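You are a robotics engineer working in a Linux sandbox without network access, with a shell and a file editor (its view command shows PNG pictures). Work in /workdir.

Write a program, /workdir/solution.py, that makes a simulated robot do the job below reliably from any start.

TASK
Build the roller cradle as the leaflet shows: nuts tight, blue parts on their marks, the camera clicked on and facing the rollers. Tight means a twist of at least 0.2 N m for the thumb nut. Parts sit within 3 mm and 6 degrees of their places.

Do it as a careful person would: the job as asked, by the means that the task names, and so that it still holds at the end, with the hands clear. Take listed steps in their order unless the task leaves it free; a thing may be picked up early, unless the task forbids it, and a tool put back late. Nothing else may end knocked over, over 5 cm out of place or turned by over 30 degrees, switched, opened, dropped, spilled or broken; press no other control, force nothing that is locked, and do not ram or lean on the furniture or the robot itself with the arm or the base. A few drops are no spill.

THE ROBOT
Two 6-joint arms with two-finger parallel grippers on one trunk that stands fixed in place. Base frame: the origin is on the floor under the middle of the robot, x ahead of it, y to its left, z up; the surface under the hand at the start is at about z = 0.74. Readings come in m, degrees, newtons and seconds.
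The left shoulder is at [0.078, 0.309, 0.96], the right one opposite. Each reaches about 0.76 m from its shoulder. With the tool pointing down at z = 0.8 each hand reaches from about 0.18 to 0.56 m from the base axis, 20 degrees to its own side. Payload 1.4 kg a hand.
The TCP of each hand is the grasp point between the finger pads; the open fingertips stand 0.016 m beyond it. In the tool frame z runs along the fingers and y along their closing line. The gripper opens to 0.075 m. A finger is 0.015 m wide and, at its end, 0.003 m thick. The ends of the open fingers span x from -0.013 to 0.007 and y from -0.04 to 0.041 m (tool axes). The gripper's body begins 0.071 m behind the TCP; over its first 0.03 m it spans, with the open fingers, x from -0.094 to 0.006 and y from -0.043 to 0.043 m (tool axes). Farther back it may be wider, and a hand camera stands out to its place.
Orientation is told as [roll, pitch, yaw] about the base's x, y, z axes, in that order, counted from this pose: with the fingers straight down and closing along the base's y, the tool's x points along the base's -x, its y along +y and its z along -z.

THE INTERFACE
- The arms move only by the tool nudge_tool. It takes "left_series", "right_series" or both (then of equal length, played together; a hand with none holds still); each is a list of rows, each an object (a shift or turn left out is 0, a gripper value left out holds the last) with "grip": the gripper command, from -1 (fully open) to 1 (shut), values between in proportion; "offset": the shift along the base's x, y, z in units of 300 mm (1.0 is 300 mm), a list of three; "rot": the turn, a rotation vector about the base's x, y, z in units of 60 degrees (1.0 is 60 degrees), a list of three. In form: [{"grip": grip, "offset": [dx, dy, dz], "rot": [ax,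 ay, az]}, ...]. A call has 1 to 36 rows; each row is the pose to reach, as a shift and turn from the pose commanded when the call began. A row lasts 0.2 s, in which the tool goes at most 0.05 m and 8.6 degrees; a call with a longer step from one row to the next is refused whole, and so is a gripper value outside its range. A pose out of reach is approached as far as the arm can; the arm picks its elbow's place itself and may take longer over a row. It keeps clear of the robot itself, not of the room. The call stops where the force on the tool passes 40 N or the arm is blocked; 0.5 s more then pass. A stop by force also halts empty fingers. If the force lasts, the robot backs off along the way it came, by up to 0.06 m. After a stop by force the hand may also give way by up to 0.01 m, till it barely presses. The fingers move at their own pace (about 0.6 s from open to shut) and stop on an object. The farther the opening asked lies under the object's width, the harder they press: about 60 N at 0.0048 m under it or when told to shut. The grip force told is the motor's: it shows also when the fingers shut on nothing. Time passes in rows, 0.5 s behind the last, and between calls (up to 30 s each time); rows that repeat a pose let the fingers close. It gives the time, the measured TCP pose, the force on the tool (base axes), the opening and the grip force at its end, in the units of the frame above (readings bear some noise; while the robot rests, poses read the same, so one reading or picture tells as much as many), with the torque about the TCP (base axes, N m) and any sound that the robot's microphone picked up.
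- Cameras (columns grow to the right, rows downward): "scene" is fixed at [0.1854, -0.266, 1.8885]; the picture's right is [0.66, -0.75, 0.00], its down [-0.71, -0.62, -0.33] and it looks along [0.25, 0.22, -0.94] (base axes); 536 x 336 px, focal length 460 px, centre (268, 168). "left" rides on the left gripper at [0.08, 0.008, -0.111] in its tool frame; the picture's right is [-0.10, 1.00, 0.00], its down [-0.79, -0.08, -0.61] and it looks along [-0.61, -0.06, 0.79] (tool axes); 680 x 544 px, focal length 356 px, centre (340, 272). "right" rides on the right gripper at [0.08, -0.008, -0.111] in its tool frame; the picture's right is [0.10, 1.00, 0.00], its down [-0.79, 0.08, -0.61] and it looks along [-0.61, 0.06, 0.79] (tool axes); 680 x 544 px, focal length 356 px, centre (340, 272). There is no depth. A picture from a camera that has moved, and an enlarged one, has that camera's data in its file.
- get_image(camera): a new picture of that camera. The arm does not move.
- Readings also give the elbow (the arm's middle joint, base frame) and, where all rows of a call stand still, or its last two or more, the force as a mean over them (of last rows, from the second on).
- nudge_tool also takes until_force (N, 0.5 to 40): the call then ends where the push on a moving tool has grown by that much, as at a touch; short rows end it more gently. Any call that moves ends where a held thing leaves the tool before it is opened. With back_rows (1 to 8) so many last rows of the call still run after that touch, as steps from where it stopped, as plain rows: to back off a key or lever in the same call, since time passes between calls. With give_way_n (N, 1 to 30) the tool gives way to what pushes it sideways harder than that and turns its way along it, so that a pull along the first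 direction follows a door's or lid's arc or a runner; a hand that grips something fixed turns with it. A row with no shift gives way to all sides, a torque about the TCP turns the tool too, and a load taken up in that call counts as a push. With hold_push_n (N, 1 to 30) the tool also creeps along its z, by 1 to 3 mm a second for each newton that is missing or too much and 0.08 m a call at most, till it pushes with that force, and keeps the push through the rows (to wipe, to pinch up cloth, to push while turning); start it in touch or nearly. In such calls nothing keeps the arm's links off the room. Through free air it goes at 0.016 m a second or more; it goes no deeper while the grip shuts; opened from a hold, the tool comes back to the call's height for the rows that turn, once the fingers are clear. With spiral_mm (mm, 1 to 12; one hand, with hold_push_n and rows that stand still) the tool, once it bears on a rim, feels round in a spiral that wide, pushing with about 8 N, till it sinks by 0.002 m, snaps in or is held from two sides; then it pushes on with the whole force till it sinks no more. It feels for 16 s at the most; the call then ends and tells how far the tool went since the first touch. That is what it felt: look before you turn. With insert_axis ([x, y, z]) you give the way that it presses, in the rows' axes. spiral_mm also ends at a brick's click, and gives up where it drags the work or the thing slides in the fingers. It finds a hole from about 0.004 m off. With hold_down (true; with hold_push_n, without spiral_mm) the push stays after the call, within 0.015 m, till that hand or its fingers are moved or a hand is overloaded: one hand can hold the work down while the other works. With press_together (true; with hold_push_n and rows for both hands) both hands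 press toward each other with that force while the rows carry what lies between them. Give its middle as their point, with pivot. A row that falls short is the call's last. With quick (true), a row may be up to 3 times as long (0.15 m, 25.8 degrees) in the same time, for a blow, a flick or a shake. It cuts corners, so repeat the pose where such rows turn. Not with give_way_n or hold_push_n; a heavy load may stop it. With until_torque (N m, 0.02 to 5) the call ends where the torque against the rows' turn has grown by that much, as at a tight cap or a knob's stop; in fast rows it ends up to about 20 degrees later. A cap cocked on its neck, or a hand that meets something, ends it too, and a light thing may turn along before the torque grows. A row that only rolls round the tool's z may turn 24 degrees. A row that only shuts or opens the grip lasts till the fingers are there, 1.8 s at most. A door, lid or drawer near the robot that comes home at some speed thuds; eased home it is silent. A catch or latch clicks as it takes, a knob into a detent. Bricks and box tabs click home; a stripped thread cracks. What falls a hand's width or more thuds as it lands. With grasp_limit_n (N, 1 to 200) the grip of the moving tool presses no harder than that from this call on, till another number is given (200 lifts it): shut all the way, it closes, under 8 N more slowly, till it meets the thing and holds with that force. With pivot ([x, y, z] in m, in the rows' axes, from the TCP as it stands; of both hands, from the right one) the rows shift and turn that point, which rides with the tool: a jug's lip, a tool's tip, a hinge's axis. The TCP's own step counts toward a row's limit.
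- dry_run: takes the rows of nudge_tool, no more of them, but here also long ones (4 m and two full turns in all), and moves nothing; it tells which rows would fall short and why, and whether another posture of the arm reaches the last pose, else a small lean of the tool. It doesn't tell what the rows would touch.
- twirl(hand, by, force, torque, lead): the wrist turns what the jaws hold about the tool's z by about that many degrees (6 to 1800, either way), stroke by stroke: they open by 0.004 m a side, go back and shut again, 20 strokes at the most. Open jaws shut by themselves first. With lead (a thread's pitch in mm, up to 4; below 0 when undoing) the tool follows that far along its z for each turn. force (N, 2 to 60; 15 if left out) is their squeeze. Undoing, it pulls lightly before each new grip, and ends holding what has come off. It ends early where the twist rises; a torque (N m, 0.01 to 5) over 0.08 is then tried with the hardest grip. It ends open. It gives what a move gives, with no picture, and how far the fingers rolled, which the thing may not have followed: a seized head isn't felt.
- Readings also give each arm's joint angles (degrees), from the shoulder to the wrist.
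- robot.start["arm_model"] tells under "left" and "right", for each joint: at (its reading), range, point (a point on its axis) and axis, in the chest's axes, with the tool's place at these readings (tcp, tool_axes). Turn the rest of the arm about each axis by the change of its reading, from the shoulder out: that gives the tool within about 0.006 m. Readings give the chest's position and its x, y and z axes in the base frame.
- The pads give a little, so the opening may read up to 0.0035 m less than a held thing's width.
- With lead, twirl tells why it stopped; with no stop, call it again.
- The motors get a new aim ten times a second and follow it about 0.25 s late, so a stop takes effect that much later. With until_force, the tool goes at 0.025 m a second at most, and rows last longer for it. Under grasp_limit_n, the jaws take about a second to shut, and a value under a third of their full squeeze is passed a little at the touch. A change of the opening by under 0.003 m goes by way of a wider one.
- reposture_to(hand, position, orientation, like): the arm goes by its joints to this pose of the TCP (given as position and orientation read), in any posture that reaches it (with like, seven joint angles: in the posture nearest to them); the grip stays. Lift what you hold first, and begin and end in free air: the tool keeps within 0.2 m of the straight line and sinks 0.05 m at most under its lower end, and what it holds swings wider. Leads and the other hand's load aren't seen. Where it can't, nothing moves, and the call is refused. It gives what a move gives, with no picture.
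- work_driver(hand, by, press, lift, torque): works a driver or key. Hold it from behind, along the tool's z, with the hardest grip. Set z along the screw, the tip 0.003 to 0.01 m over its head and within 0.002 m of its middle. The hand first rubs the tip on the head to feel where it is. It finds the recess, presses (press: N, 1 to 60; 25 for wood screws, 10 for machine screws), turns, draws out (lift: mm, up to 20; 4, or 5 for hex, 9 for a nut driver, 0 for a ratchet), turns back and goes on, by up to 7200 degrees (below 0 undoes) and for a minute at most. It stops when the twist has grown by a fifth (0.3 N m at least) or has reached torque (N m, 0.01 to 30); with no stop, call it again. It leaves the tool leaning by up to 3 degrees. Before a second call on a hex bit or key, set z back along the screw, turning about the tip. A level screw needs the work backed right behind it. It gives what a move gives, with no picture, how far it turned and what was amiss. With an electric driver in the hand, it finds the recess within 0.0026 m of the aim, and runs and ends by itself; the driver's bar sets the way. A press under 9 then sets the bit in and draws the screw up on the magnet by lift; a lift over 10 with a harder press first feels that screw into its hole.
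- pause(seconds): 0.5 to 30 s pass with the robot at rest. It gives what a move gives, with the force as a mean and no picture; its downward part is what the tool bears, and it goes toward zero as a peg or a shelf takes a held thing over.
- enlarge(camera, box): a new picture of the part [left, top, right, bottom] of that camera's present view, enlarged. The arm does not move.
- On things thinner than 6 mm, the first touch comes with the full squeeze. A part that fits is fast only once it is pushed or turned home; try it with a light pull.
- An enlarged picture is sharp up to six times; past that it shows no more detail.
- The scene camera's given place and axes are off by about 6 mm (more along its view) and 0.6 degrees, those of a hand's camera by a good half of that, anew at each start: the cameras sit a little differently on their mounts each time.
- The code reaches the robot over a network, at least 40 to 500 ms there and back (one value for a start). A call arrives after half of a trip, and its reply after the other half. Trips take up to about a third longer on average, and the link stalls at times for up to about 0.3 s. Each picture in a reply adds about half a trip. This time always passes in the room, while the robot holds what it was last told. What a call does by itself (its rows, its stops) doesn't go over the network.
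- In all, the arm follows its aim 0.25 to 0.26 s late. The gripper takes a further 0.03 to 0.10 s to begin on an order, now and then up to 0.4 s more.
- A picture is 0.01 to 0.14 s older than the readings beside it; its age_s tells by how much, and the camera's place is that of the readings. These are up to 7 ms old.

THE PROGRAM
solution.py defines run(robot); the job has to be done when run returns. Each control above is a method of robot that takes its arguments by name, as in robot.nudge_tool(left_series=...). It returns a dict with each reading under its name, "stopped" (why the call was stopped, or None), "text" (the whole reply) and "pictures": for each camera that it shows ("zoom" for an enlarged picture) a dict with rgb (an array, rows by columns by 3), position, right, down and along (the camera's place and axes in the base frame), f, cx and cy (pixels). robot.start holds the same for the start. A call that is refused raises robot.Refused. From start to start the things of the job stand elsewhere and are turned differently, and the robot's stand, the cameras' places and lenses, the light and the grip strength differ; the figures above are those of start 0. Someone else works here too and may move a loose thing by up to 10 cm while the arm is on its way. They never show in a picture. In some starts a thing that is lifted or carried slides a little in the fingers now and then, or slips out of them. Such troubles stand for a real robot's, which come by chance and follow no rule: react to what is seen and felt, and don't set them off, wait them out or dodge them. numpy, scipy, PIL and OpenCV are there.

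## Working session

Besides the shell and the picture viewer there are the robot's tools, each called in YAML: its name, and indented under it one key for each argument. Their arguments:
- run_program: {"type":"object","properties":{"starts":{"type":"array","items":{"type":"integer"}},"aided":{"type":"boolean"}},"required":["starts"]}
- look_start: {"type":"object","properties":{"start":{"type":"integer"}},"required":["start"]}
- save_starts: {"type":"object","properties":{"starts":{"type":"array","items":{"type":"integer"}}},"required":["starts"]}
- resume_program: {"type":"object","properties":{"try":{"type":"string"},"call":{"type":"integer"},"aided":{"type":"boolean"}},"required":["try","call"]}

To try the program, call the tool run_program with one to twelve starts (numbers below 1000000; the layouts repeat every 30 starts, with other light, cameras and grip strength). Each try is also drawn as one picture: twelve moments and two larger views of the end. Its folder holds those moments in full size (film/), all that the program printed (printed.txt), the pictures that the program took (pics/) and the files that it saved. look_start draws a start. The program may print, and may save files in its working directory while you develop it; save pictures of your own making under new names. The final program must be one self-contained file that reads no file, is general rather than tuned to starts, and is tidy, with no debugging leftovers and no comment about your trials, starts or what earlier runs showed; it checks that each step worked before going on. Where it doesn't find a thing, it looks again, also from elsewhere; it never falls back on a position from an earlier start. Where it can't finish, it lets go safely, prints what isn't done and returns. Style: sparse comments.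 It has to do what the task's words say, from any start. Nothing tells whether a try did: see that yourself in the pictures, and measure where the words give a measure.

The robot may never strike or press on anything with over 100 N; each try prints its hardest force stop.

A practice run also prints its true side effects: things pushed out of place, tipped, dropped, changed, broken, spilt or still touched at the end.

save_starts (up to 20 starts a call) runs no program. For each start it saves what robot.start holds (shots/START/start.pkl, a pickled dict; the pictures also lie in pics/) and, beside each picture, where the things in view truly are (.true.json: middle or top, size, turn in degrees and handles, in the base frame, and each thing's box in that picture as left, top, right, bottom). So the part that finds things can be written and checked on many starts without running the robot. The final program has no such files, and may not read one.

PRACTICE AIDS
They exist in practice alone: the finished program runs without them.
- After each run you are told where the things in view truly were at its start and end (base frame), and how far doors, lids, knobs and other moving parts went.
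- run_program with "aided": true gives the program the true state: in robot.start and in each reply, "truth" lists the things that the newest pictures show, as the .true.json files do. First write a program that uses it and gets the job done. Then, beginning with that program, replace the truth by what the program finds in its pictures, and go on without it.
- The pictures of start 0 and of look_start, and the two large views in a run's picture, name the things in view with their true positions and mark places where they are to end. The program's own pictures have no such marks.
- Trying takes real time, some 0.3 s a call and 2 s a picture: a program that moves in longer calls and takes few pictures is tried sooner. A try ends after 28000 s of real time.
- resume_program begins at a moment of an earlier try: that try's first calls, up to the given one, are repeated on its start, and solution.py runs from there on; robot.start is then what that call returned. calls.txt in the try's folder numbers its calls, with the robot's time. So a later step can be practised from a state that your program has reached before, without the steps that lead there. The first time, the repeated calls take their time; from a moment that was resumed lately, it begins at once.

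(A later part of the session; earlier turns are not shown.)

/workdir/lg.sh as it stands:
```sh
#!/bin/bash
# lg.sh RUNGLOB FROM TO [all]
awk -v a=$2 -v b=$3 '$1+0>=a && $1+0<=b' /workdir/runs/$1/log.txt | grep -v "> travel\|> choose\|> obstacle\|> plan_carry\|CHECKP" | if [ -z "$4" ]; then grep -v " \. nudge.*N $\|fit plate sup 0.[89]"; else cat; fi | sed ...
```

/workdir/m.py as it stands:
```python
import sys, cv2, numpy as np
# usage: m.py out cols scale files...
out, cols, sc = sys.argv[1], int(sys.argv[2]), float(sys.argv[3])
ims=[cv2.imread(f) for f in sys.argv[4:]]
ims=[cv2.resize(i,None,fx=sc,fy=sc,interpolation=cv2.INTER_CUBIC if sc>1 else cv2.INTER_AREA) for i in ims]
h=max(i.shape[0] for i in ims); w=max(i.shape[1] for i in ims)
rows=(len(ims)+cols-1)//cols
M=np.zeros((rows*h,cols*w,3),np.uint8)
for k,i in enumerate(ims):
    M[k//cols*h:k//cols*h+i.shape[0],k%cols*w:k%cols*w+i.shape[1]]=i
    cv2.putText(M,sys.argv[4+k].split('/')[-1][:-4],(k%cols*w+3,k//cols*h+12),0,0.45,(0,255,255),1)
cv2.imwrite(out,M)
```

```bash
cd /workdir && for r in runs/027_*; do echo $r true_ups $(grep -c "> true_up" $r/log.txt) setdowns $(grep -c "> set_down" $r/log.txt) picks $(grep -c "> pick" $r/log.txt) heard: $(grep -o "heard: .*" $r/log.txt | sort | uniq -c | tr '\n' ' '); done; W=170 ./lg.sh 027_start162 50 125 | head -90
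```

```text
runs/027_start150 true_ups 2 setdowns 5 picks 24 heard: 1 heard: snap
runs/027_start152 true_ups 5 setdowns 2 picks 20 heard: 1 heard: snap
runs/027_start154 true_ups 0 setdowns 3 picks 22 heard: 1 heard: snap
runs/027_start157 true_ups 3 setdowns 2 picks 20 heard: 1 heard: snap
runs/027_start159 true_ups 5 setdowns 1 picks 19 heard: 1 heard: snap
runs/027_start161 true_ups 3 setdowns 2 picks 27 heard: 1 heard: snap
runs/027_start162 true_ups 1 setdowns 4 picks 21 heard: 1 heard: snap
runs/027_start163 true_ups 0 setdowns 2 picks 20 heard: 1 heard: snap
runs/027_start164 true_ups 2 setdowns 3 picks 22 heard: 1 heard: snap
runs/027_start165 true_ups 3 setdowns 7 picks 25 heard: 1 heard: snap
runs/027_start167 true_ups 2 setdowns 3 picks 22 heard: 1 heard: snap 1 heard: thud
runs/027_start168 true_ups 1 setdowns 3 picks 21 heard: 1 heard: snap
 50 174.1 fit roller sup 0.88 seen 26 d [-0.7 -0.0 0.4 0.0 0.0 0.8] x2 0
 50 174.1 fit bracket sup 0.54 seen 50 d [-1.4 1.5 -0.9 0.1 0.2 -0.5] x2 1
 50 174.1 fit bracket sup 0.57 seen 62 d [0.6 1.6 -1.3 -0.1 0.3 -1.3] x2 2
 50 174.1 > scan_at
 52 178.0 fit camera sup 0.91 seen 47 d [-0.8 0.1 -1.2 -0.1 -0.0 -0.2] x2 1
 52 178.0 fit bracket sup 0.79 seen 42 d [1.6 -1.3 -0.9 0.0 0.3 -0.2] x2 1
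 52 178.0 > scan_at
 54 185.5 . repos l 0 [97.3 523.9 1028.6] F [-0 0 -0] Tz 0.00 gap 75.0 0N 
 56 188.6 fit post sup 0.83 seen 50 d [0.1 -0.7 -0.0 0.0 -0.1 -0.3] x2 0
 56 188.6 fit stop sup 0.96 seen 39 d [0.1 0.2 -0.1 0.2 -0.1 0.3] x2 0
 56 188.6 fit nut sup 0.82 seen 37 d [-0.0 0.3 -0.6 0.1 -0.1 0.0] x2 1
 56 188.6 < scan_at cpu 4
 56 188.6 > scan_at
 58 195.7 fit saddle sup 0.96 seen 133 d [1.3 -2.0 1.0 0.2 0.1 -0.1] x2 1
 58 195.7 fit bracket sup 0.93 seen 69 d [0.6 -2.6 0.5 -0.1 -0.2 -0.5] x2 1
 58 195.7 > scan_at
 60 200.2 . repos r 0 [97.4 -525.3 1030.2] F [-0 0 -1] Tz 0.01 gap 75.0 0N 
 62 206.0 < scan_at cpu 12
 62 206.0 > scan_at
 64 220.9 fit camera sup 0.92 seen 56 d [0.7 0.8 -0.6 -0.0 -0.1 -0.3] x2 1
 64 220.9 < scan_at cpu 7
 64 220.9 > scan_at
 66 232.2 < scan_at cpu 3
 66 232.2 > scan_at
 68 240.9 . repos l 0 [98.2 524.1 1028.4] F [-0 -1 0] Tz 0.00 gap 75.0 0N 
 70 245.9 fit rail sup 0.83 seen 195 d [-0.1 -0.3 -1.9 -0.6 -1.6 -0.1] x2 23
 70 245.9 fit bracket sup 0.83 seen 53 d [-0.1 -0.1 -0.4 -0.2 0.0 -0.6] x2 1
 70 245.9 fit nut sup 0.83 seen 47 d [0.0 0.1 -0.5 0.1 0.0 0.0] x2 1
 70 245.9 < scan_at cpu 22
 70 245.9 > scan_at
 72 273.6 . repos r 0 [97.0 -523.7 1030.0] F [1 0 0] Tz -0.01 gap 75.0 0N 
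 74 279.0 fit post sup 0.93 seen 46 d [0.1 1.3 -0.2 0.2 0.1 0.3] x2 0
 74 279.0 fit camera sup 0.91 seen 58 d [0.3 -0.7 -0.5 0.0 -0.1 0.5] x2 0
 74 279.0 < scan_at cpu 9
 74 279.0 > scan_at
 76 291.1 fit bracket sup 0.80 seen 54 d [0.1 0.6 -0.0 0.1 -0.0 0.6] x2 0
 76 291.1 < scan_at cpu 21
 76 291.1 > scan_at
 78 317.5 < search cpu 137
 78 317.5 < survey cpu 174
 78 317.5 world <plate [540 56 754]>95/0 <leaflet [830 57 869]>92/7 <board [599 427 751]>81/3 <rack [490 -353 757]>100/3 <roller [556 -390 770]>100/3 <roller [512 -366 77
 78 317.5 > advance <at bracket [-95 30]>
 78 317.5 < choose <bracket [663 107 760]> 
 78 317.5 < plan_carry <carry left 1.8 w4 o20 lean 45 to [453 395 740]> cpu 6
 78 317.5 > pick <bracket [663 107 760]> <carry left 1.8 w4 o20 lean 45 to [453 395 740]>
 80 329.9 . repos l 0 [97.3 524.0 1029.4] F [1 -0 -0] Tz -0.02 gap 75.0 0N 
 82 336.5 fit bracket sup 0.84 seen 130 d [-0.8 2.0 -0.5 -0.2 0.4 -0.4] x2 2
 85 339.9 settle 2 [0.9 2.1 -4.2 0.0 -0.2 0.3] -> [-0.3 -0.1 -2.9 -0.1 0.0 -0.1] 
 87 341.7 fit bracket sup 0.86 seen 137 d [1.5 -1.9 -0.3 0.1 -0.3 1.1] x2 1
 90 345.1 settle 3 [2.6 -0.9 -5.5 0.2 -0.4 1.0] -> [0.9 -0.4 0.8 -0.1 -0.1 -0.2] 
 93 347.9 fit bracket sup 0.84 seen 111 d [-0.5 -0.5 -0.4 0.1 -0.2 0.6] x2 1
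 93 347.9 > set_down left
 95 353.2 fit bracket sup 0.45 seen 79 d [-1.2 0.8 0.7 1.4 8.9 0.4] x2 11
 95 353.2 fit bracket sup 0.57 seen 61 d [-2.8 0.5 8.2 -0.2 20.1 -1.7] x2 9
 96 355.7 . nudge l 9 [473.8 374.7 790.6] F [-0 1 1] Tz 0.01 gap 3.3 51N STOP stopped in row 9 (left hand): the force on the tool passed its limit at 40 N (the readings a
 97 356.5 . repos l 0 [473.9 374.4 790.7] F [1 1 1] Tz -0.03 gap 3.3 51N 
 97 356.5 TROUBLE stopped in row 9 (left hand): the force on the tool passed its limit at 40 N (the readings are from after the stop); the commanded pose is now the measu
 97 356.5 PRINT Trying again: stopped in row 9 (left hand): the force on the tool passed its limit at 40 N (the readings are from after the stop); the commanded pose is n
 97 356.5 > recover
 98 358.4 > set_down left
 100 365.7 fit bracket sup 0.14 seen 59 d [-0.1 -0.6 -0.2 -3.6 -0.4 1.5] x2 3
 100 365.7 fit bracket sup 0.82 seen 111 d [-0.3 -27.4 -4.9 -2.7 -0.9 -5.0] x2 42
 101 367.9 > press left
 102 369.5 < press 0.0008383 
 102 369.5 > let_go left 0.0201
 106 373.8 fit bracket sup 0.87 seen 93 d [-2.7 1.7 -0.3 0.8 0.7 -0.6] x2 8
 106 373.8 > inspect
 106 373.8 > hunt
 106 373.8 > scan_at 0.26
 108 378.1 fit saddle sup 0.88 seen 69 d [-0.0 0.0 -0.2 -0.1 0.0 -0.0] x2 0
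 108 378.1 fit stop sup 0.88 seen 42 d [0.2 0.1 -0.0 -0.1 0.1 -0.9] x2 0
 108 378.1 fit nut sup 0.86 seen 21 d [0.2 0.1 -0.5 0.3 -0.0 0.9] x2 1
 108 378.1 fit bracket sup 0.91 seen 87 d [0.5 2.1 -0.5 0.2 -0.4 0.1] x2 2
 108 378.1 fit nut sup 0.83 seen 36 d [0.1 -0.1 -0.4 0.0 -0.1 0.7] x2 0
 108 378.1 < scan_at cpu 3
 108 378.1 > scan_at 0.26
 110 383.8 fit board sup 0.90 seen 98 d [-0.9 -0.6 0.4 0.1 0.0 0.0] x2 0
 110 383.8 fit saddle sup 0.94 seen 88 d [-0.5 1.9 0.1 0.0 0.1 0.2] x2 0
 110 383.8 fit bracket sup 0.90 seen 83 d [0.1 -0.2 -0.5 0.1 -0.1 0.3] x2 0
 110 383.8 fit nut sup 0.80 seen 22 d [-0.1 0.0 -0.1 0.0 -0.1 0.6] x2 0
 110 383.8 fit bracket sup 0.87 seen 87 d [0.2 -0.1 -0.4 0.2 0.1 0.0] x2 1
 110 383.8 < scan_at cpu 5
 110 383.8 > scan_at 0.26
 112 391.1 fit board sup 0.83 seen 67 d [0.1 -0.0 -0.1 0.0 0.1 -0.0] x2 0
 112 391.1 fit post sup 0.97 seen 61 d [0.0 -1.0 -0.2 0.0 0.0 -0.6] x2 0
 112 391.1 fit rail sup 0.79 seen 225 d [0.3 -0.4 -2.2 -0.5 -1.8 0.1] x2 28
 112 391.1 fit nut sup 0.82 seen 42 d [0.2 0.0 -0.5 0.0 -0.1 0.5] x2 0
 112 391.1 fit bracket sup 0.82 seen 80 d [0.0 0.1 -0.3 -0.2 0.3 -0.0] x2 1
 112 391.1 < hunt cpu 10
 112 391.1 < recover cpu 12
```

```bash
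cd /workdir && cat src/h_find.py
```

```text
# ---------------------------------------------------------------- finding things

CELL = 2.5 * MM
GRID = np.stack(np.meshgrid(np.arange(0.1, 1.0, CELL), np.arange(-0.8, 0.8, CELL), TABLE_Z, indexing='ij'), -1)[:, :, 0]
FLAT = np.array([1, 1, 0])
REACH = np.min([np.linalg.norm((GRID - base) * FLAT, axis=-1) for base in ARM_BASE.values()], axis=0)


def cell_of(points):
    index = np.clip(np.round((np.asarray(points)[..., :2] - GRID[0, 0, :2]) / CELL), 0, np.array(GRID.shape[:2]) - 1).astype(int)
    return index[..., 0], index[..., 1]


def loose_freedom(shape, T, doubt, level=True):
    turn = min(doubt * MM / shape.radius / DEG, 12)
    upright = (0.7, 0.4) if level else (min(doubt, 5), min(turn, 6))
    return freedom(apply(T, shape.centre), np.array([doubt, doubt, upright[0]]), np.array([upright[1], upright[1], turn]))


def colour_match(view, shape, T, blockers, strict=False):
    """How well the picture has the thing's materials, and how much of the thing is in sight."""
    points, colours = shape.skin_in_sight(T, view.T[:3, 3])
    points = apply(T, points)
    seen = view.shows(points)
    for other, place in blockers:
        seen[seen] = ~other.hides(place, view.T[:3, 3], points[seen])
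    if seen.sum() < 5:
        return 0.0, 0.0
    found = likeness(sample(view.colours[..., :3], view.project(points[seen])), sample(view.colours[..., 3:], view.project(points[seen])))
    match = found[np.arange(seen.sum()), colours[seen]]
    main = colours[seen] == shape.solids[0].colour
    return float(min(match.mean(), match[main].mean() if strict and main.mean() > 0.25 else 1)), float(seen.mean())


def bare_at(view, thing):
    points = apply(thing.T, thing.shape.skin[0])
    return (sample(view.colours[..., WOOD], view.project(points)) * view.shows(points)).mean() > 0.8


def likeness(*layers):
    """Bare metal mirrors the table and the plate; blue looks black in the shade."""
    colours = np.concatenate(layers, -1)
    colours[..., BLUE] += 0.35 * colours[..., BLACK]
    colours[..., METAL] = np.maximum(colours[..., METAL], 0.75 * (1 - colours[..., BLUE] - colours[..., RED]) - 0.3 * colours[..., BLACK])
    return colours


class World:
    """What is known of the table and the things on it."""

    def __init__(self):
        self.things, self.refuted = [], []
        self.bare = np.zeros(GRID.shape[:2], np.uint8)
        self.table = np.ones(GRID.shape[:2], np.uint8)
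        self.unchecked = np.ones(GRID.shape[:2], np.float32)

    def all(self, kind):
        return [t for t in self.things if t.kind is kind]

    def lacking(self, kinds):
        return [k for k in kinds if len(self.all(k)) < k.count]

    def bodies(self, *but):
        return [t.body for t in self.things if t not in but]

    def refute(self, thing):
        self.things.remove(thing)
        self.refuted.append(thing)

    def floor(self, point):
        under = np.array([point[0], point[1], TABLE_Z + 6 * MM])
        raised = any(t.shape.solids[0].distance(apply(inv(t.T), under)) < 0 for t in self.all(PLATE) + self.all(BOARD))
        return PLATE_TOP if raised else TABLE_Z

    def settled(self, thing):
        """The thing's pose, put flat on its floor if it lies loose and level."""
        kind, centre = thing.kind, thing.centre
        if thing.built or not thing.level or kind is PLATE:
            return thing.T
        floor = self.floor(centre) if kind.pinches else TABLE_Z
        if kind is ROLLER and any(RACK.shape.outer.distance(apply(inv(t.T), centre)) < 0.004 for t in self.all(RACK)):
            floor += SLOTS[0][2, 3] - ROLLER.rests[0][2, 3]
        twins = thing.T @ kind.twins
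        rest = max(kind.rests, key=lambda r: (twins[:, 2, :3] @ r[2, :3]).max())
        twin = twins[np.argmax(twins[:, 2, :3] @ rest[2, :3])]
        return kind.nearest_twin(standing(*centre[:2], floor, heading((twin @ inv(rest))[:, 0])) @ rest, thing.T)

    def note_table(self, view):
        wood = (sample(view.colours[..., WOOD], view.project(GRID)) > 0.5) & view.shows(GRID)
        self.bare |= cv2.morphologyEx(wood.astype(np.uint8), cv2.MORPH_OPEN, np.ones((3, 3)))
        labels = cv2.connectedComponents(cv2.morphologyEx(self.bare, cv2.MORPH_OPEN, np.ones((15, 15))))[1]
        middle = (np.abs(GRID[..., :2] - (0.55, 0)) < (0.2, 0.45)).all(-1)
        wide = np.isin(labels, labels[middle & (labels > 0)])
        if wide.any():
            self.table = cv2.fillConvexPoly(np.zeros_like(self.bare), cv2.convexHull(cv2.findNonZero(wide.astype(np.uint8))), 1)


def paint(image, view, shape, T, margin, value):
    for solid in shape.solids:
        corners = apply(T, solid.corners + margin * np.sign(solid.corners - solid.centre))
        if ((corners - view.T[:3, 3]) @ view.T[:3, 2]).min() > 0.005:
            cv2.fillConvexPoly(image, cv2.convexHull(view.project(corners).astype(np.int32)), value)


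class Finder:
    """Searches one picture for things that the world still lacks; other pictures, each with the robot in it, bear witness."""
    SIZE, SLIDE = 120, 22
    GOOD, FAIR = 0.72, 0.55

    def __init__(self, world, view, robot, witnesses=()):
        self.world, self.view, self.robot, self.witnesses = world, view, robot, witnesses
        self.unexplained = np.ones(view.rgb.shape[:2], np.float32)
        world.note_table(view)
        for plate in world.all(PLATE):
            paint(self.unexplained, view, *plate.body, 2 * MM, 0.5)
        for body in robot + world.bodies(*world.all(BOARD), *world.all(PLATE)):
            self.explain(*body)

    def explain(self, shape, T):
        paint(self.unexplained, self.view, shape, T, 2 * MM, 0)

    def fresh(self, colour):
        """The pixels of this material that nothing known accounts for; the plate accounts for black alone."""
        return self.view.colours[..., colour] * (self.unexplained > (0.7 if colour == BLACK else 0.2))

    def blobs(self, colour, size, height):
        """How much each place of the table stands out as an unexplained patch of this material."""
        grid = GRID + EZ * height
        patch = sample(self.fresh(colour), self.view.project(grid)) * self.view.shows(grid)
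        inner, outer = (cv2.blur(patch, (int(k * size / CELL) | 1,) * 2) for k in (1, 5))
        behind = cell_of(self.view.at_height(self.view.project(grid), TABLE_Z))
        return cv2.blur(inner - outer, (5, 5)) * self.world.table * (self.world.table[behind] if colour == METAL else 1)

    def guesses(self, kind, rests, seed, yaws=None):
        """The likeliest poses near the seed, by sliding each look of the thing over the picture."""
        reach = max(kind.shape.radius, 0.035) * 2.1
        view = self.view.cut(seed, reach, self.SIZE)
        maps = np.concatenate([1 / (1 + (edge_maps(view.tones) / 1.5) ** 2), likeness(view.colours).transpose(2, 0, 1)])
        maps = np.pad(maps, [(0, 0)] + [(self.SLIDE, self.SLIDE)] * 2)
        windows = np.lib.stride_tricks.sliding_window_view(maps, (2 * self.SLIDE + 1,) * 2, (1, 2))
        pixel, floor, found = view.project(seed), self.world.floor(seed), []

        def vote(layers, uv):
            u, v = np.clip(np.round(uv), 0, self.SIZE - 1).astype(int).T
            return windows[layers, v, u].mean(0)

        for rest in rests:
            height = floor + apply(rest, kind.shape.centre)[2]
            place = view.at_height(pixel, height)
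            for yaw in np.arange(0, 360 / kind.repeats(rest) - 1, 10 if reach < 0.15 else 6) * DEG if yaws is None else yaws:
                T = standing(*place[:2], floor, yaw) @ rest
                points, tangents, skin, colours = kind.look((view.T[:3, 3] - place) @ T[:3, :3])
                uv = view.project(apply(T, points))
                along = view.project(apply(T, points + tangents * MM)) - uv
                layers = np.round(np.arctan2(along[:, 0], -along[:, 1]) / math.pi * 8).astype(int) % 8
                score = vote(layers, uv) * vote(8 + colours, view.project(apply(T, skin)))
                v, u = np.unravel_index(score.argmax(), score.shape)
                middle = view.at_height(pixel + (u - self.SLIDE, v - self.SLIDE), height)
                found.append((float(score[v, u]), shifted(T, middle - place), rest, yaw))
        return sorted(found, key=lambda f: -f[0])

    def judge(self, kind, T, level):
        world, shape, eye = self.world, kind.shape, self.view.T[:3, 3]
        middle, low = apply(T, shape.centre), apply(T, shape.corners)[:, 2].min() - 0.004 * (not level)
        if kind.pinches:
            T = shifted(T, self.view.at_height(self.view.project(middle), middle[2] - low + world.floor(middle)) - middle)
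        others = [t.body for t in world.things if t.kind not in (PLATE, BOARD)]
        views = [(self.view, self.robot)] + [(view, robot) for view, robot in self.witnesses if 0.05 < norm(view.T[:3, 3] - eye) and shape.radius < 0.07
                                             and norm(view.T[:3, 3] - middle) < 0.42 and colour_match(view, shape, T, robot + others)[1] > 0.55]
        B = loose_freedom(shape, T, 0.05 * shape.radius / MM)
        if not level:
            B = np.hstack([B, freedom(apply(T, shape.centre), 0, 10), slide(unit(middle - eye) * 6)])
        scores = {}
        for view, robot in views * min(len(views), 2):
            fit = Fit(view, [(shape, T)], [(B, [0])], robot + others)
            rough = view not in scores and (scores or shape.radius > 0.07 or not level)
            T = (fit.search(4, 300) if rough else fit).refine((5, 3, 2, 2)).poses()[0]
            T = self.slid(T) if kind is RAIL else T
            match, share = colour_match(view, shape, T, robot + others, True)
            scores[view] = fit.support[0] * ramp(match, 0.3, 0.72) * (share > 0.5)
            B = np.hstack([B @ np.linalg.cholesky(fit.cov), loose_freedom(shape, T, 1.2, level), slide(unit(middle - view.T[:3, 3]) * 4 * (not level))])
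        inside, cell = apply(T, shape.skin[0]), cell_of(apply(T, shape.centre))
        clash = inside[:, 2].min() < TABLE_Z - 6 * MM and not level or any(
            (s.distance(apply(inv(P), inside)) < -2 * MM).mean() > 0.1 for s, P in world.bodies())
        if clash or not world.table[cell] or kind.pinches and REACH[cell] > 0.85 or not level and len(views) < 2:
            return Thing(kind, T, 0)
        thing = Thing(kind, T, np.mean(list(scores.values())) - min(1.5 * self.leftover(kind, T), 0.2))
        thing.level = level or (np.abs(difference(world.settled(thing), T)) < 5 * UNITS).all()
        if len(views) > 1:
            thing.doubt = 3.0
        else:
            thing.score -= 0.15 * sum(t.kind is kind and norm(t.centre - thing.centre) < 0.012 for t in world.refuted)
        return thing

    def slid(self, T):
        """The rail's pose, moved along its length to where most of it is."""
        steps = np.arange(-350, 351)
        line = apply(T, RAIL.shape.centre + np.outer(steps, EX) * MM) + EZ * 10 * MM
        metal = sample(self.fresh(METAL), self.view.project(line))
        sums = np.convolve(np.where(self.view.shows(line), metal, 0.5), np.ones(311), 'same')
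        return T @ pose(EX * steps[sums.argmax()] * MM)

    def leftover(self, kind, T):
        """The share of the thing's surroundings that has its colour and belongs to nothing else."""
        ring = np.zeros(self.unexplained.shape, np.uint8)
        paint(ring, self.view, kind.shape, T, 7 * MM, 1)
        paint(ring, self.view, kind.shape, T, 2 * MM, 0)
        return float(self.fresh(kind.colour)[ring > 0].sum() / (ring.sum() + 1))

    def best_near(self, kinds, seed, posture):
        """posture: 0 upright, 1 toppled, 2 leaning on something."""
        found = [(f, k) for k in kinds for f in self.guesses(k, (k.rests[:1], k.rests[1:], k.props)[posture], seed)]
        found.sort(key=lambda f: -f[0][0])
        tried, things = [], []
        for (score, T, rest, yaw), kind in found:
            if len(tried) == 4 + 2 * posture or score < max(0.25, 0.75 * found[0][0][0]):
                break
            if not any(rest is r and abs(wrap(yaw - y)) < 25 * DEG for r, y in tried):
                tried.append((rest, yaw))
                T = self.guesses(kind, [rest], apply(T, kind.shape.centre), yaw + np.arange(-3, 4) * 3 * DEG)[0][1]
                things.append(self.judge(kind, T, posture < 2))
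        return things

    def take(self, kinds, seed, least):
        things = []
        for posture in range(3 if self.witnesses else 2):
            if max((t.score for t in things), default=0) < 0.75:
                for thing in self.best_near(kinds, seed, posture):
                    thing.score -= (posture > 0) * (0.05 if thing.kind is NUT or self.witnesses else 0.15)
                    things.append(thing)
        best = max(things, key=lambda t: t.score, default=None)
        if best and best.score > least:
            self.world.things.append(best)
            if best.kind is not BOARD:
                self.explain(*best.body)
            return best

    def find(self, kinds, size, height=0.025, least=FAIR, patience=5):
        spent = np.ones(GRID.shape[:2], np.float32)
        while patience and self.world.lacking(kinds):
            blobs = self.blobs(kinds[0].colour, size, height) * spent
            i, j = np.unravel_index(blobs.argmax(), blobs.shape)
            if blobs[i, j] < 0.15:
                break
            if not self.take(self.world.lacking(kinds), GRID[i, j] + EZ * height, least):
                cv2.circle(spent, (int(j), int(i)), int(max(size, 0.025) / CELL), 0, -1)
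                patience -= 1

    def find_leaflet(self):
        """By the line on which it stands, since its top is often out of the picture."""
        view, world, found = self.view, self.world, []
        paper = (1 - 2 * view.colours[..., WOOD] - 0.4 * view.colours[..., BLACK]) * self.unexplained
        paper = sample(paper, view.project(GRID)) * view.shows(GRID) * world.table
        for yaw in np.arange(-80, 81, 2) * DEG:
            x, y = np.tensordot(rot(EZ * -yaw)[:2, :2], np.mgrid[-100:101, -100:101] * CELL / MM, 1)
            sheet, before = ((np.abs(x - middle) < 15) & (np.abs(y) < 212) for middle in (15, -15))
            score = cv2.filter2D(paper, -1, (sheet / sheet.sum() - before / before.sum()) / 2)
            found.append((score.max(), standing(*GRID[np.unravel_index(score.argmax(), score.shape)], yaw)))
        score, T = max(found, key=lambda f: f[0])
        if score > 0.65:
            world.things.append(Thing(LEAFLET, T, score=score))
            self.explain(LEAFLET.shape, T)

    def find_furniture(self):
        self.find([PLATE], 0.11, 0.012)
        if self.world.lacking([LEAFLET]):
            self.find_leaflet()
        self.find([BOARD], 0.08, 0.012, 0.4, 2)

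    def find_parts(self, least=FAIR):
        world = self.world
        if world.lacking([RACK]):
            self.find([FULL_RACK], 0.05, least=0.45, patience=3)
            for full in world.all(FULL_RACK):
                world.things.remove(full)
                world.things += [Thing(RACK, full.T)] + [Thing(ROLLER, full.T @ slot) for slot in SLOTS]
        else:
            self.find([ROLLER], 0.015, 0.015, least)
        self.find([SADDLE, STOP, POST], 0.025, 0.04, least, 8)
        self.find([RAIL], 0.02, 0.02, least, 8)
        self.find([CAMERA, NUT], 0.022, 0.03, least, 6)
        self.find([BRACKET], 0.025, 0.02, least, 8)

    def find_on_plate(self, least):
        """Black parts don't stand out there, so it is searched all over."""
        world = self.world
        for plate in world.all(PLATE):
            for x, y in itertools.product(range(-140, 141, 40), (-40, 0, 40)):
                seed = apply(plate.T, np.array([x, y, 26]) * MM)
                if world.lacking([NUT, CAMERA]) and self.view.shows(seed):
                    self.take(world.lacking([NUT, CAMERA]), seed, least)
```

```bash
cd /workdir/runs/027_start162 && ls o | grep -E "^(0093|0095|0100)" ; python3 ../../m.py ../../v/a.png 3 1 o/0093_bracket.jpg o/0095_bracket.jpg o/0100_bracket.jpg; cd ../..; cat src/e_fit.py
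```

```text
0093_bracket.jpg
0095_bracket.jpg
0095_plate.jpg
0100_bracket.jpg
0100_plate.jpg


# ---------------------------------------------------------------- fitting shapes to a picture

def cross_matrix(v):
    return np.array([[0, -v[2], v[1]], [v[2], 0, -v[0]], [-v[1], v[0], 0]])


def freedom(about, shift, turn, axes=None):
    """Likely motions (mm along and degrees about the axes) as columns of twists about the origin."""
    axes = np.eye(3) if axes is None else axes[:3, :3]
    B = np.block([[axes * shift * MM, cross_matrix(about) @ axes * turn * DEG], [np.zeros((3, 3)), axes * turn * DEG]])
    return B[:, np.abs(B).sum(0) > 0]


def slide(shift):
    return np.append(shift * MM, np.zeros(3))[:, None]


def twisted(T, twist, about):
    return shifted(turned(T, twist[3:], about), twist[:3] + np.cross(twist[3:], about))


def sample(image, uv):
    flat = uv.reshape(len(uv), -1, 2).astype(np.float32)
    out = cv2.remap(image, flat, None, cv2.INTER_LINEAR, borderMode=cv2.BORDER_REPLICATE)
    return out.reshape(uv.shape[:-1] + image.shape[2:])


class Fit:
    """Moves shapes within their freedoms till their edges lie on those of the picture.

    bodies: (shape, pose); freedoms: (twists, indices of the bodies that they move); blockers only hide.
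    """

    def __init__(self, view, bodies, freedoms, blockers=()):
        self.view, self.blockers = view, list(blockers)
        self.shapes, self.start = [b[0] for b in bodies], [b[1] for b in bodies]
        ends = np.cumsum([0] + [B.shape[1] for B, _ in freedoms])
        self.columns = [slice(a, b) for a, b in zip(ends, ends[1:])]
        self.B = np.zeros((len(bodies), 6, ends[-1]))
        for (B, members), columns in zip(freedoms, self.columns):
            self.B[list(members), :, columns] = B
        self.x = np.zeros(ends[-1])
        self.cov = np.eye(ends[-1])
        self.about = self.start[0][:3, 3]
        self.support, self.seen = np.zeros(len(bodies)), np.zeros(len(bodies))

    def poses(self):
        return [twisted(T, B @ self.x, self.about) for T, B in zip(self.start, self.B)]

    def choose_edges(self):
        view, eye = self.view, self.view.T[:3, 3]
        bodies = list(zip(self.shapes, self.poses()))
        size = np.array(view.rgb.shape[1::-1])
        chosen = []
        for k, (shape, T) in enumerate(bodies):
            i, outline = shape.facing(T, eye)
            p = apply(T, shape.points[i])
            uv = view.project(p)
            along = (view.project(p + shape.tangents[i] @ T[:3, :3].T * MM) - uv) * (shape.length[i] / MM)[:, None]
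            weight = np.minimum(np.linalg.norm(along, axis=1) / 5, 1)
            bold = outline | (shape.kind[i] >= Shape.HOLE)
            lifted = p + unit(shape.n1[i] + shape.n2[i]) @ T[:3, :3].T * 0.1 * MM
            ok = ((uv > 3) & (uv < size - 4)).all(1) & ((p - eye) @ view.T[:3, 2] > 0.02)
            chosen.append([c[ok] for c in (np.full(len(i), k), shape.points[i], shape.tangents[i],
                                           shape.kind[i] == Shape.LINE, bold, weight * np.where(bold, 1, 0.3), i, lifted)])
        *columns, lifted = (np.concatenate(c) for c in zip(*chosen))
        ok = np.ones(len(lifted), bool)
        for shape, T in self.blockers + bodies:
            ok[ok] = ~shape.hides(T, eye, lifted[ok])
        self.body, self.local, self.tangent, self.painted, self.bold, self.weight, self.index = (c[ok] for c in columns)
        return ok.sum() >= 8

    def linearise(self):
        """Pixels of the edge points, their normals, and how the pixels move with the unknowns."""
        view = self.view
        T = np.array(self.poses())[self.body]
        p = np.einsum('nij,nj->ni', T[:, :3, :3], self.local) + T[:, :3, 3]
        c = (p - view.T[:3, 3]) @ view.T[:3, :3]
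        ray = c[:, :2] / c[:, 2:]
        G = (view.T[:3, :2].T - ray[:, :, None] * view.T[:3, 2]) * (view.f / c[:, 2])[:, None, None]
        along = unit(np.einsum('nij,njk,nk->ni', G, T[:, :3, :3], self.tangent))
        J = np.concatenate([G, np.cross(p[:, None], G)], axis=2) @ self.B[self.body]
        return ray * view.f + view.c, along[:, ::-1] * (1, -1), J

    def strengths(self, uv, normal, reach, stride=1.0):
        """Strength of the picture's edges along each normal."""
        offsets = np.arange(-reach - 3, reach + 4) * stride
        line = uv[:, None] + offsets[:, None] * normal[:, None]
        beside = normal[:, None, ::-1] * (1, -1)
        tone = sum(sample(self.view.tones, line + s * beside) for s in (-1.6, 0, 1.6)) / 3
        change = tone[:, 4:-2] - tone[:, 2:-4]
        grey = change.mean(2)
        strength = np.sqrt(grey ** 2 + 2 * ((change - grey[..., None]) ** 2).sum(2))
        g = tone[self.painted, :, 2]
        strength[self.painted] = (g[:, 3:-3] + (g[:, 2:-4] + g[:, 4:-2]) / 2 - g[:, :-6] - g[:, 6:]
                                  - np.abs(g[:, :-6] - g[:, 6:]) / 2).clip(0)
        return strength

    def search(self, rounds=5, count=500):
        """Coarse alignment by drawing poses from a narrowing spread."""
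        if not self.choose_edges():
            return self
        uv, normal, J = self.linearise()
        rng = np.random.default_rng(0)
        pick = rng.choice(len(uv), min(len(uv), 220), False, self.weight / self.weight.sum())
        uv, J, painted, weight = uv[pick], J[pick], self.painted[pick], np.sqrt(self.weight[pick])
        reach = np.sqrt((J ** 2).sum(2)).max(1)
        lo = np.maximum((uv - 3 * reach[:, None]).min(0) - 8, 0).astype(int)
        hi = ((uv + 3 * reach[:, None]).max(0) + 8).astype(int)
        maps = edge_maps(self.view.tones[lo[1]:hi[1], lo[0]:hi[0]])
        layer = np.round(np.arctan2(normal[pick, 1], normal[pick, 0]) / math.pi * len(maps)).astype(int) % len(maps)
        flow = J.reshape(-1, len(self.x)).T.astype(np.float32)
        tries = rng.normal(size=(4 * count, len(self.x))) * 1.3 - self.x
        tries[0] = 0
        for k in range(rounds):
            size = 0.5 * 0.55 ** k
            at = (uv - lo + 0.5 + (tries.astype(np.float32) @ flow).reshape(len(tries), -1, 2)).astype(int)
            gap = maps[layer, at[..., 1].clip(0, maps.shape[1] - 1), at[..., 0].clip(0, maps.shape[2] - 1)]
            score = (1 / (1 + (gap / max(1.2, 0.5 * size * np.median(reach))) ** 2)) @ weight / weight.sum()
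            best = tries[np.argsort(0.002 * ((tries + self.x) ** 2).sum(1) - score)[:count // 20]]
            tries = np.vstack([best, np.repeat(best, 20, 0) + rng.normal(size=(count, len(self.x))) * size])
        self.x = self.x + best[0]
        return self

    def refine(self, reaches=(8, 5, 3, 2)):
        for n, reach in enumerate(reaches):
            if n in (0, 2) and not self.choose_edges():
                self.support[:] = 0
                return self
            uv, normal, J = self.linearise()
            J = np.einsum('ni,nij->nj', normal, J)
            s = self.strengths(uv, normal, reach + 1)
            left, mid, right = s[:, :-2], s[:, 1:-1], s[:, 2:]
            peak = (mid > left) & (mid >= right)
            place = np.arange(-reach, reach + 1) + 0.5 * (right - left) / np.maximum(2 * mid - left - right, 1e-6) * peak
            merit = peak * np.clip((mid - 0.012) / 0.05, 0, 1) * (mid / (mid.max(1, keepdims=True) + 1e-6))
            step = np.zeros_like(self.x)
            for width in np.array([0.6, 0.4, 0.3]) * reach:
                like = merit * np.exp(-0.5 * ((place - (J @ step)[:, None]) / width) ** 2)
                total = like.sum(1) + 1e-9
                aim, trust = (like * place).sum(1) / total, total / (total + 0.15)
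                w = trust * self.weight / (1.5 * width) ** 2
                self.cov = np.linalg.inv(J.T @ (J * w[:, None]) + np.eye(len(step)))
                step = self.cov @ (J.T @ (w * aim) - self.x)
            self.x = self.x + step
        self.last = uv, normal, aim - J @ step, trust, J
        self.seen = np.bincount(self.body, self.weight * self.bold, len(self.shapes))
        self.support = np.bincount(self.body, self.weight * self.bold * trust * 1.15, len(self.shapes)) / (self.seen + 1)
        return self


def best_fit(view, bodies, freedoms, blockers):
    """A fit from where the bodies are believed to be or, if that is poor, from a search."""
    fits = [Fit(view, bodies, freedoms, blockers).refine()]
    if fits[0].support[0] < 0.8:
        fits.append(Fit(view, bodies, freedoms, blockers).search().refine())
    return max(fits, key=lambda fit: fit.support @ fit.seen / (fit.seen.sum() + 1) - 0.002 * fit.x @ fit.x)


def edge_maps(tones, count=8):
    """For each of some directions, the distance to the nearest edge whose normal points about that way."""
    gx, gy = cv2.Sobel(tones, cv2.CV_32F, 1, 0), cv2.Sobel(tones, cv2.CV_32F, 0, 1)
    xx, yy, xy = (gx * gx).sum(2), (gy * gy).sum(2), (gx * gy).sum(2)
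    size, angle = np.sqrt(xx + yy) * 1000, 0.5 * np.arctan2(2 * xy, xx - yy)
    floor = max(3 * float(np.median(size)), 150)
    edge = cv2.Canny((size * np.cos(angle)).astype(np.int16), (size * np.sin(angle)).astype(np.int16),
                     floor, 1.8 * floor, L2gradient=True) > 0
    turn = angle[edge] / math.pi * count
    maps = []
    for k in range(count):
        blank = np.ones(edge.shape, np.uint8)
        blank[edge] = np.abs((turn - k + count / 2) % count - count / 2) > 1.1
        maps.append(np.minimum(cv2.distanceTransform(blank, cv2.DIST_L2, 3), 1000))
    return np.array(maps)
```

View /workdir/v/a.png

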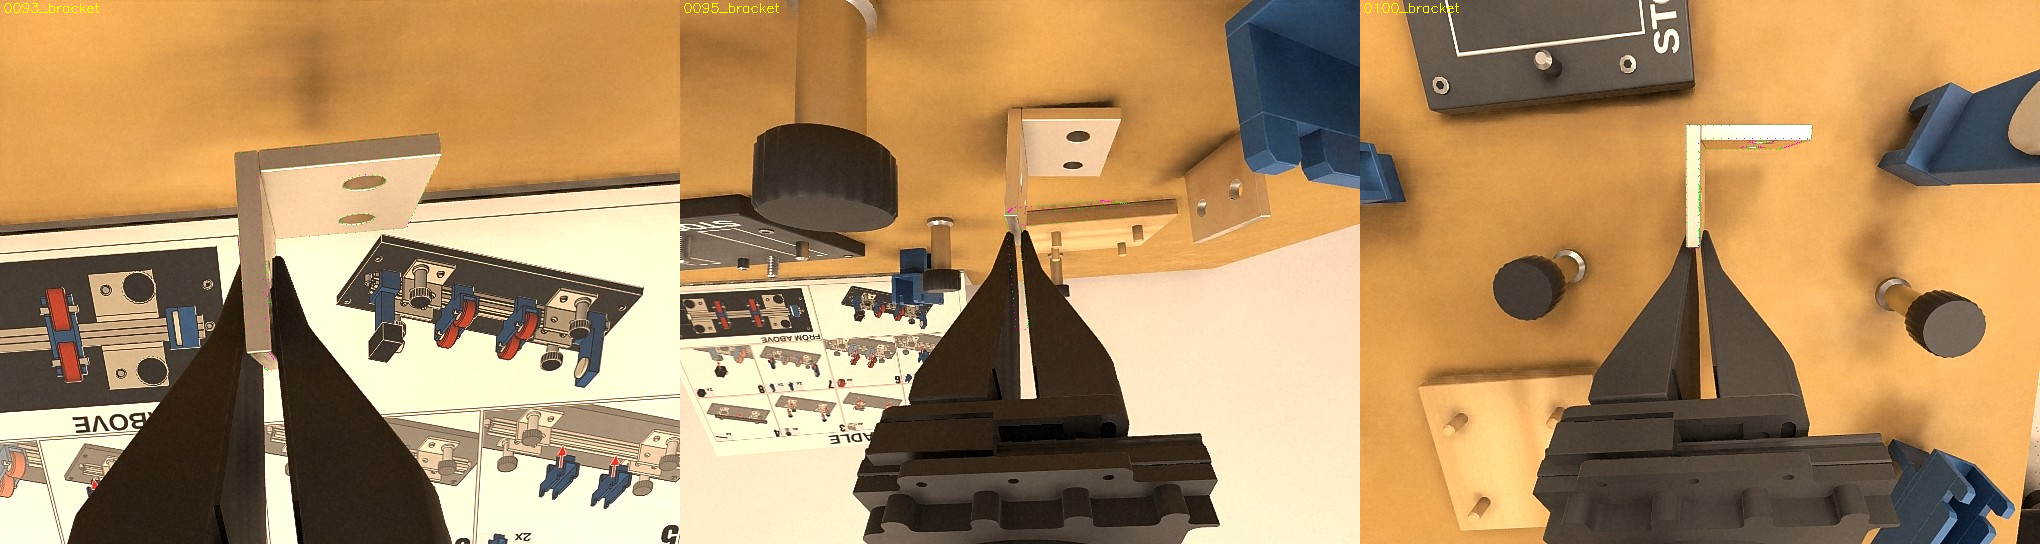

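```bash
cd /workdir && cat dev.py | head -150
```

```text
# dev harness: logging, overlays, checkpoints
import sys, os, io, time, pickle, traceback, functools, resource
os.environ['OPENBLAS_NUM_THREADS']='1'
import lib
from lib import *
cv2.setNumThreads(1)
S=type('S',(),{})(); S.n=0; S.t=0; S.pic=0; S.depth=0; S.job=None; S.f=None; S.truth=None; S.ck=0
def log(*a):
    if S.f is None: S.f=open('log.txt','a',buffering=1)
    print('%4d %6.1f %s'%(S.n,S.t,' '*S.depth)+' '.join(str(x) for x in a),file=S.f)
def f1(v,n=1): return '['+' '.join('%.*f'%(n,x) for x in np.ravel(v))+']'
class Rob:
    def __init__(s,r): s.r=r; s.start=r.start; s.Refused=r.Refused
    def __getattr__(s,name):
        f=getattr(s.r,name)
        def g(**k):
            S.n+=1
            try: r=f(**k)
            except s.Refused as e: log('REFUSED',name,e); raise
            S.t=r.get('t',S.t) or S.t; S.last=r
            if r.get('truth'): S.truth=r['truth']
            if name in('get_image','enlarge'): S.pic+=1
            else:
                h=k.get('hand') or ('left' if 'left_series' in k else 'right')
                x=[l for l in r['text'].replace('\n','. ').split('. ') if any(w in l.lower() for w in('sound','heard','click','thud','crack','reach'))]
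                log('.',name[:5],h[0],len(k.get(h+'_series',())),f1(np.array(r[h+'_position'])*1e3),'F',f1(r[h+'_force'],0),'Tz %.2f'%r[h+'_ft_torque'][2],'gap %.1f %.0fN'%(r[h+'_finger_gap']*1e3,r[h+'_gripper_force']),'STOP '+r['stopped'] if r['stopped'] else '',*x)
            return r
        return g
def show(x):
    if isinstance(x,Thing): return '<%s %s>'%(x.kind.name,f1(x.centre*1e3,0))
    if isinstance(x,Place): return '<at %s %s>'%(x.kind.name,f1(x.local[:2,3]*1e3,0))
    if isinstance(x,Arm): return x.side
    if isinstance(x,Carry): return '<carry %s %.1f w%.0f o%.0f lean %.0f to %s>'%(x.arm.side,x.cost,x.width*1e3,x.opening*1e3,lean_of(x.start@x.grasp)/DEG,f1(x.end[:3,3]*1e3,0))
    if isinstance(x,(float,np.floating)): return '%.4g'%x
    if isinstance(x,(bool,np.bool_,int,str)): return str(x)
    if isinstance(x,(tuple,list)) and x and isinstance(x[0],(Thing,Carry,Place)): return show(x[0])
    return ''
def trace(o,*names):
    for n in names:
        if not hasattr(o,n): continue
        def mk(f,n):
            def g(*a,**k):
                log('>',n,*[s for s in map(show,a) if s]); S.depth+=1; c=time.process_time()
                try: r=f(*a,**k)
                except Trouble as e:
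                    if not hasattr(e,'told'): e.told=1; log('TROUBLE',e); S.troubles.append('%d %s'%(S.n,str(e)[:40]))
                    if len(S.troubles)>S.limit: raise Enough()
                    raise
                finally: S.depth-=1
                c=time.process_time()-c
                if show(r) or c>3: log('<',n,show(r),'cpu %.0f'%c if c>3 else '')
                return r
            return g
        setattr(o,n,mk(getattr(o,n),n))
KINDS=PARTS+[PLATE,LEAFLET,BOARD,RACK,FULL_RACK]
def nm(s): return next((k.name.split()[-1] for k in KINDS if k.shape is s),'?')
_bf=lib.best_fit
def bf(view,bodies,freedoms,blockers,*a,**k):
    fit=_bf(view,bodies,freedoms,blockers,*a,**k); n=nm(bodies[0][0])
    os.makedirs('o',exist_ok=True); cv2.imwrite('o/%04d_%s.jpg'%(S.n,n),draw(fit)[...,::-1],[cv2.IMWRITE_JPEG_QUALITY,90])
    c=pose(bodies[0][0].centre) if n!='plate' else inv(bodies[0][1])@view.T@pose(EZ*.15)
    log('fit',n,'sup %.2f seen %d'%(fit.support[0],fit.seen[0]),'d',f1(difference(fit.poses()[0]@c,bodies[0][1]@c)/UNITS),'x2 %.0f'%(fit.x@fit.x))
    return fit
lib.best_fit=bf
_st=Arm.settle
def st(self,T,allowed=(0.8,0.8,1,1,1,1),point=PAD,*a,**k):
    n=S.n; m0=self.miss(T,point,np.ones(6))[0]; r=_st(self,T,allowed,point,*a,**k); log('settle',S.n-n,f1(m0),'->',f1(self.miss(T,point,np.ones(6))[0]),'' if r else 'FAIL'); return r
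Arm.settle=st
_sd=Arm.send
def sd(self,aims,opening=None,**o):
    q0,a0,t0=self.q,self.aim,S.t; r=_sd(self,aims,opening,**o)
    with open('sends.pkl','ab') as f: pickle.dump((S.n,self.side,t0,S.t,q0,a0,np.array(aims),self.q,self.held and self.held.kind.name,self.resting(self.q)-self.q,r,[x.name for x in traceback.extract_stack()[-9:-1]]),f)
    return r
Arm.send=sd
_pic=Arm.picture
def pic(self,*a,**k):
    v=_pic(self,*a,**k); os.makedirs('s',exist_ok=True)
    with open('s/%04d.pkl'%S.n,'wb') as f:
        w=S.job.world; b,t=w.bare,w.table; w.bare,w.table=np.packbits(b),np.packbits(t)
        Pk(f).dump((S.job,self.side,v.T,v.f,v.c,cv2.imencode('.jpg',v.rgb,[cv2.IMWRITE_JPEG_QUALITY,97,cv2.IMWRITE_JPEG_SAMPLING_FACTOR,0x111111])[1])); w.bare,w.table=b,t
    return v
Arm.picture=pic
class Pk(pickle.Pickler):
    def persistent_id(s,o):
        if isinstance(o,Rob): return 'r'
        if o is getattr(S.job,'recent',0): return 'e'
        if isinstance(o,Kind): return 'k%d'%KINDS.index(o)
        if isinstance(o,Shape): return 's%d'%[k.shape for k in KINDS].index(o)
def load(path,robot=None):
    class U(pickle.Unpickler):
        def persistent_load(s,p): return [] if p=='e' else robot if p=='r' else KINDS[int(p[1:])] if p[0]=='k' else KINDS[int(p[1:])].shape
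    return U(open(path,'rb')).load()
def snap(run,n):
    job,side,T,f,c,jpg=load(glob.glob('/workdir/runs/%s/s/%04d.pkl'%(run,n))[0]); v=View.__new__(View); v.T,v.f,v.c,v.rgb=T,f,c,cv2.imdecode(jpg,1)
    w=job.world; w.bare,w.table=[np.unpackbits(x).reshape(GRID.shape[:2]) for x in (w.bare,w.table)]
    return job,job.arms[side=='right'],v
def checkpoint(extra=None):
    with open('ck%04d.pkl'%S.n,'wb') as f: Pk(f).dump((S.job,extra))
    log('CHECKPOINT',S.n)
trace(Job,'survey','calibrate','choose','pick','bring','align','press','let_go','seat','build','travel','set_down','recover','screw','stroke','tighten','search','inspect','click','clear','fetch','insert','insert_rail','overview','scan_at','obstacle','true_up','advance','accept','withdraw','slide_to','hunt','lay_rail')
trace(Arm,'twist')
trace(lib,'plan_carry')
class Enough(BaseException): pass
S.limit=6; S.troubles=[]
_nm=Job.next_move
def nmv(job):
    if not any(p.tried for p in job.places): log('world',*['%s%.0f/%.0f'%(show(t),t.score*100,t.doubt) for t in job.world.things],'lack',[k.name for k in job.world.lacking(KINDS[:-1])])
    checkpoint()
    if sum(bool(p.thing) for p in job.places)>=S.upto: raise Enough()
    return _nm(job)
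Job.next_move=nmv; S.upto=99
_fill=Place.fill
def fill(p,t):
    _fill(p,t); P=S.job.plate; log('BUILT',show(p),f1(difference(inv(P.T)@t.T,inv(P.T)@p.kind.nearest_twin(p.mark(P),t.T))/UNITS))
Place.fill=fill
lib.print=lambda *a: (log('PRINT',*a), 'again' in a[0] or print(*a))
def full(job,x=None):
    job.assemble(); job.withdraw()
def main(robot,fn,ck=None):
    r=Rob(robot); t0=time.time()
    try:
        if ck: S.job,extra=load(glob.glob('/workdir/runs/'+ck)[0],r); S.n=int(ck[-8:-4])
        else:
            if 'left' not in r.start['pictures']: r.start['pictures']={s:robot.get_image(camera=s)['pictures'][s] for s in ('left','right')}
            S.job,extra=Job(r),None
            for a in S.job.arms: a.first_view.rgb=np.zeros(a.first_view.rgb.shape[:2]+(0,),np.uint8)
        fn(S.job,extra)
    except (Exception,Enough): log(traceback.format_exc()); print(traceback.format_exc()[-100:].strip())
    print(S.troubles,end=' ')
    print('calls',S.n,'pics',S.pic,'t %.0f real %.0f cpu %.0f'%(S.t,time.time()-t0,time.process_time()),'MB',resource.getrusage(0).ru_maxrss//1024)
```

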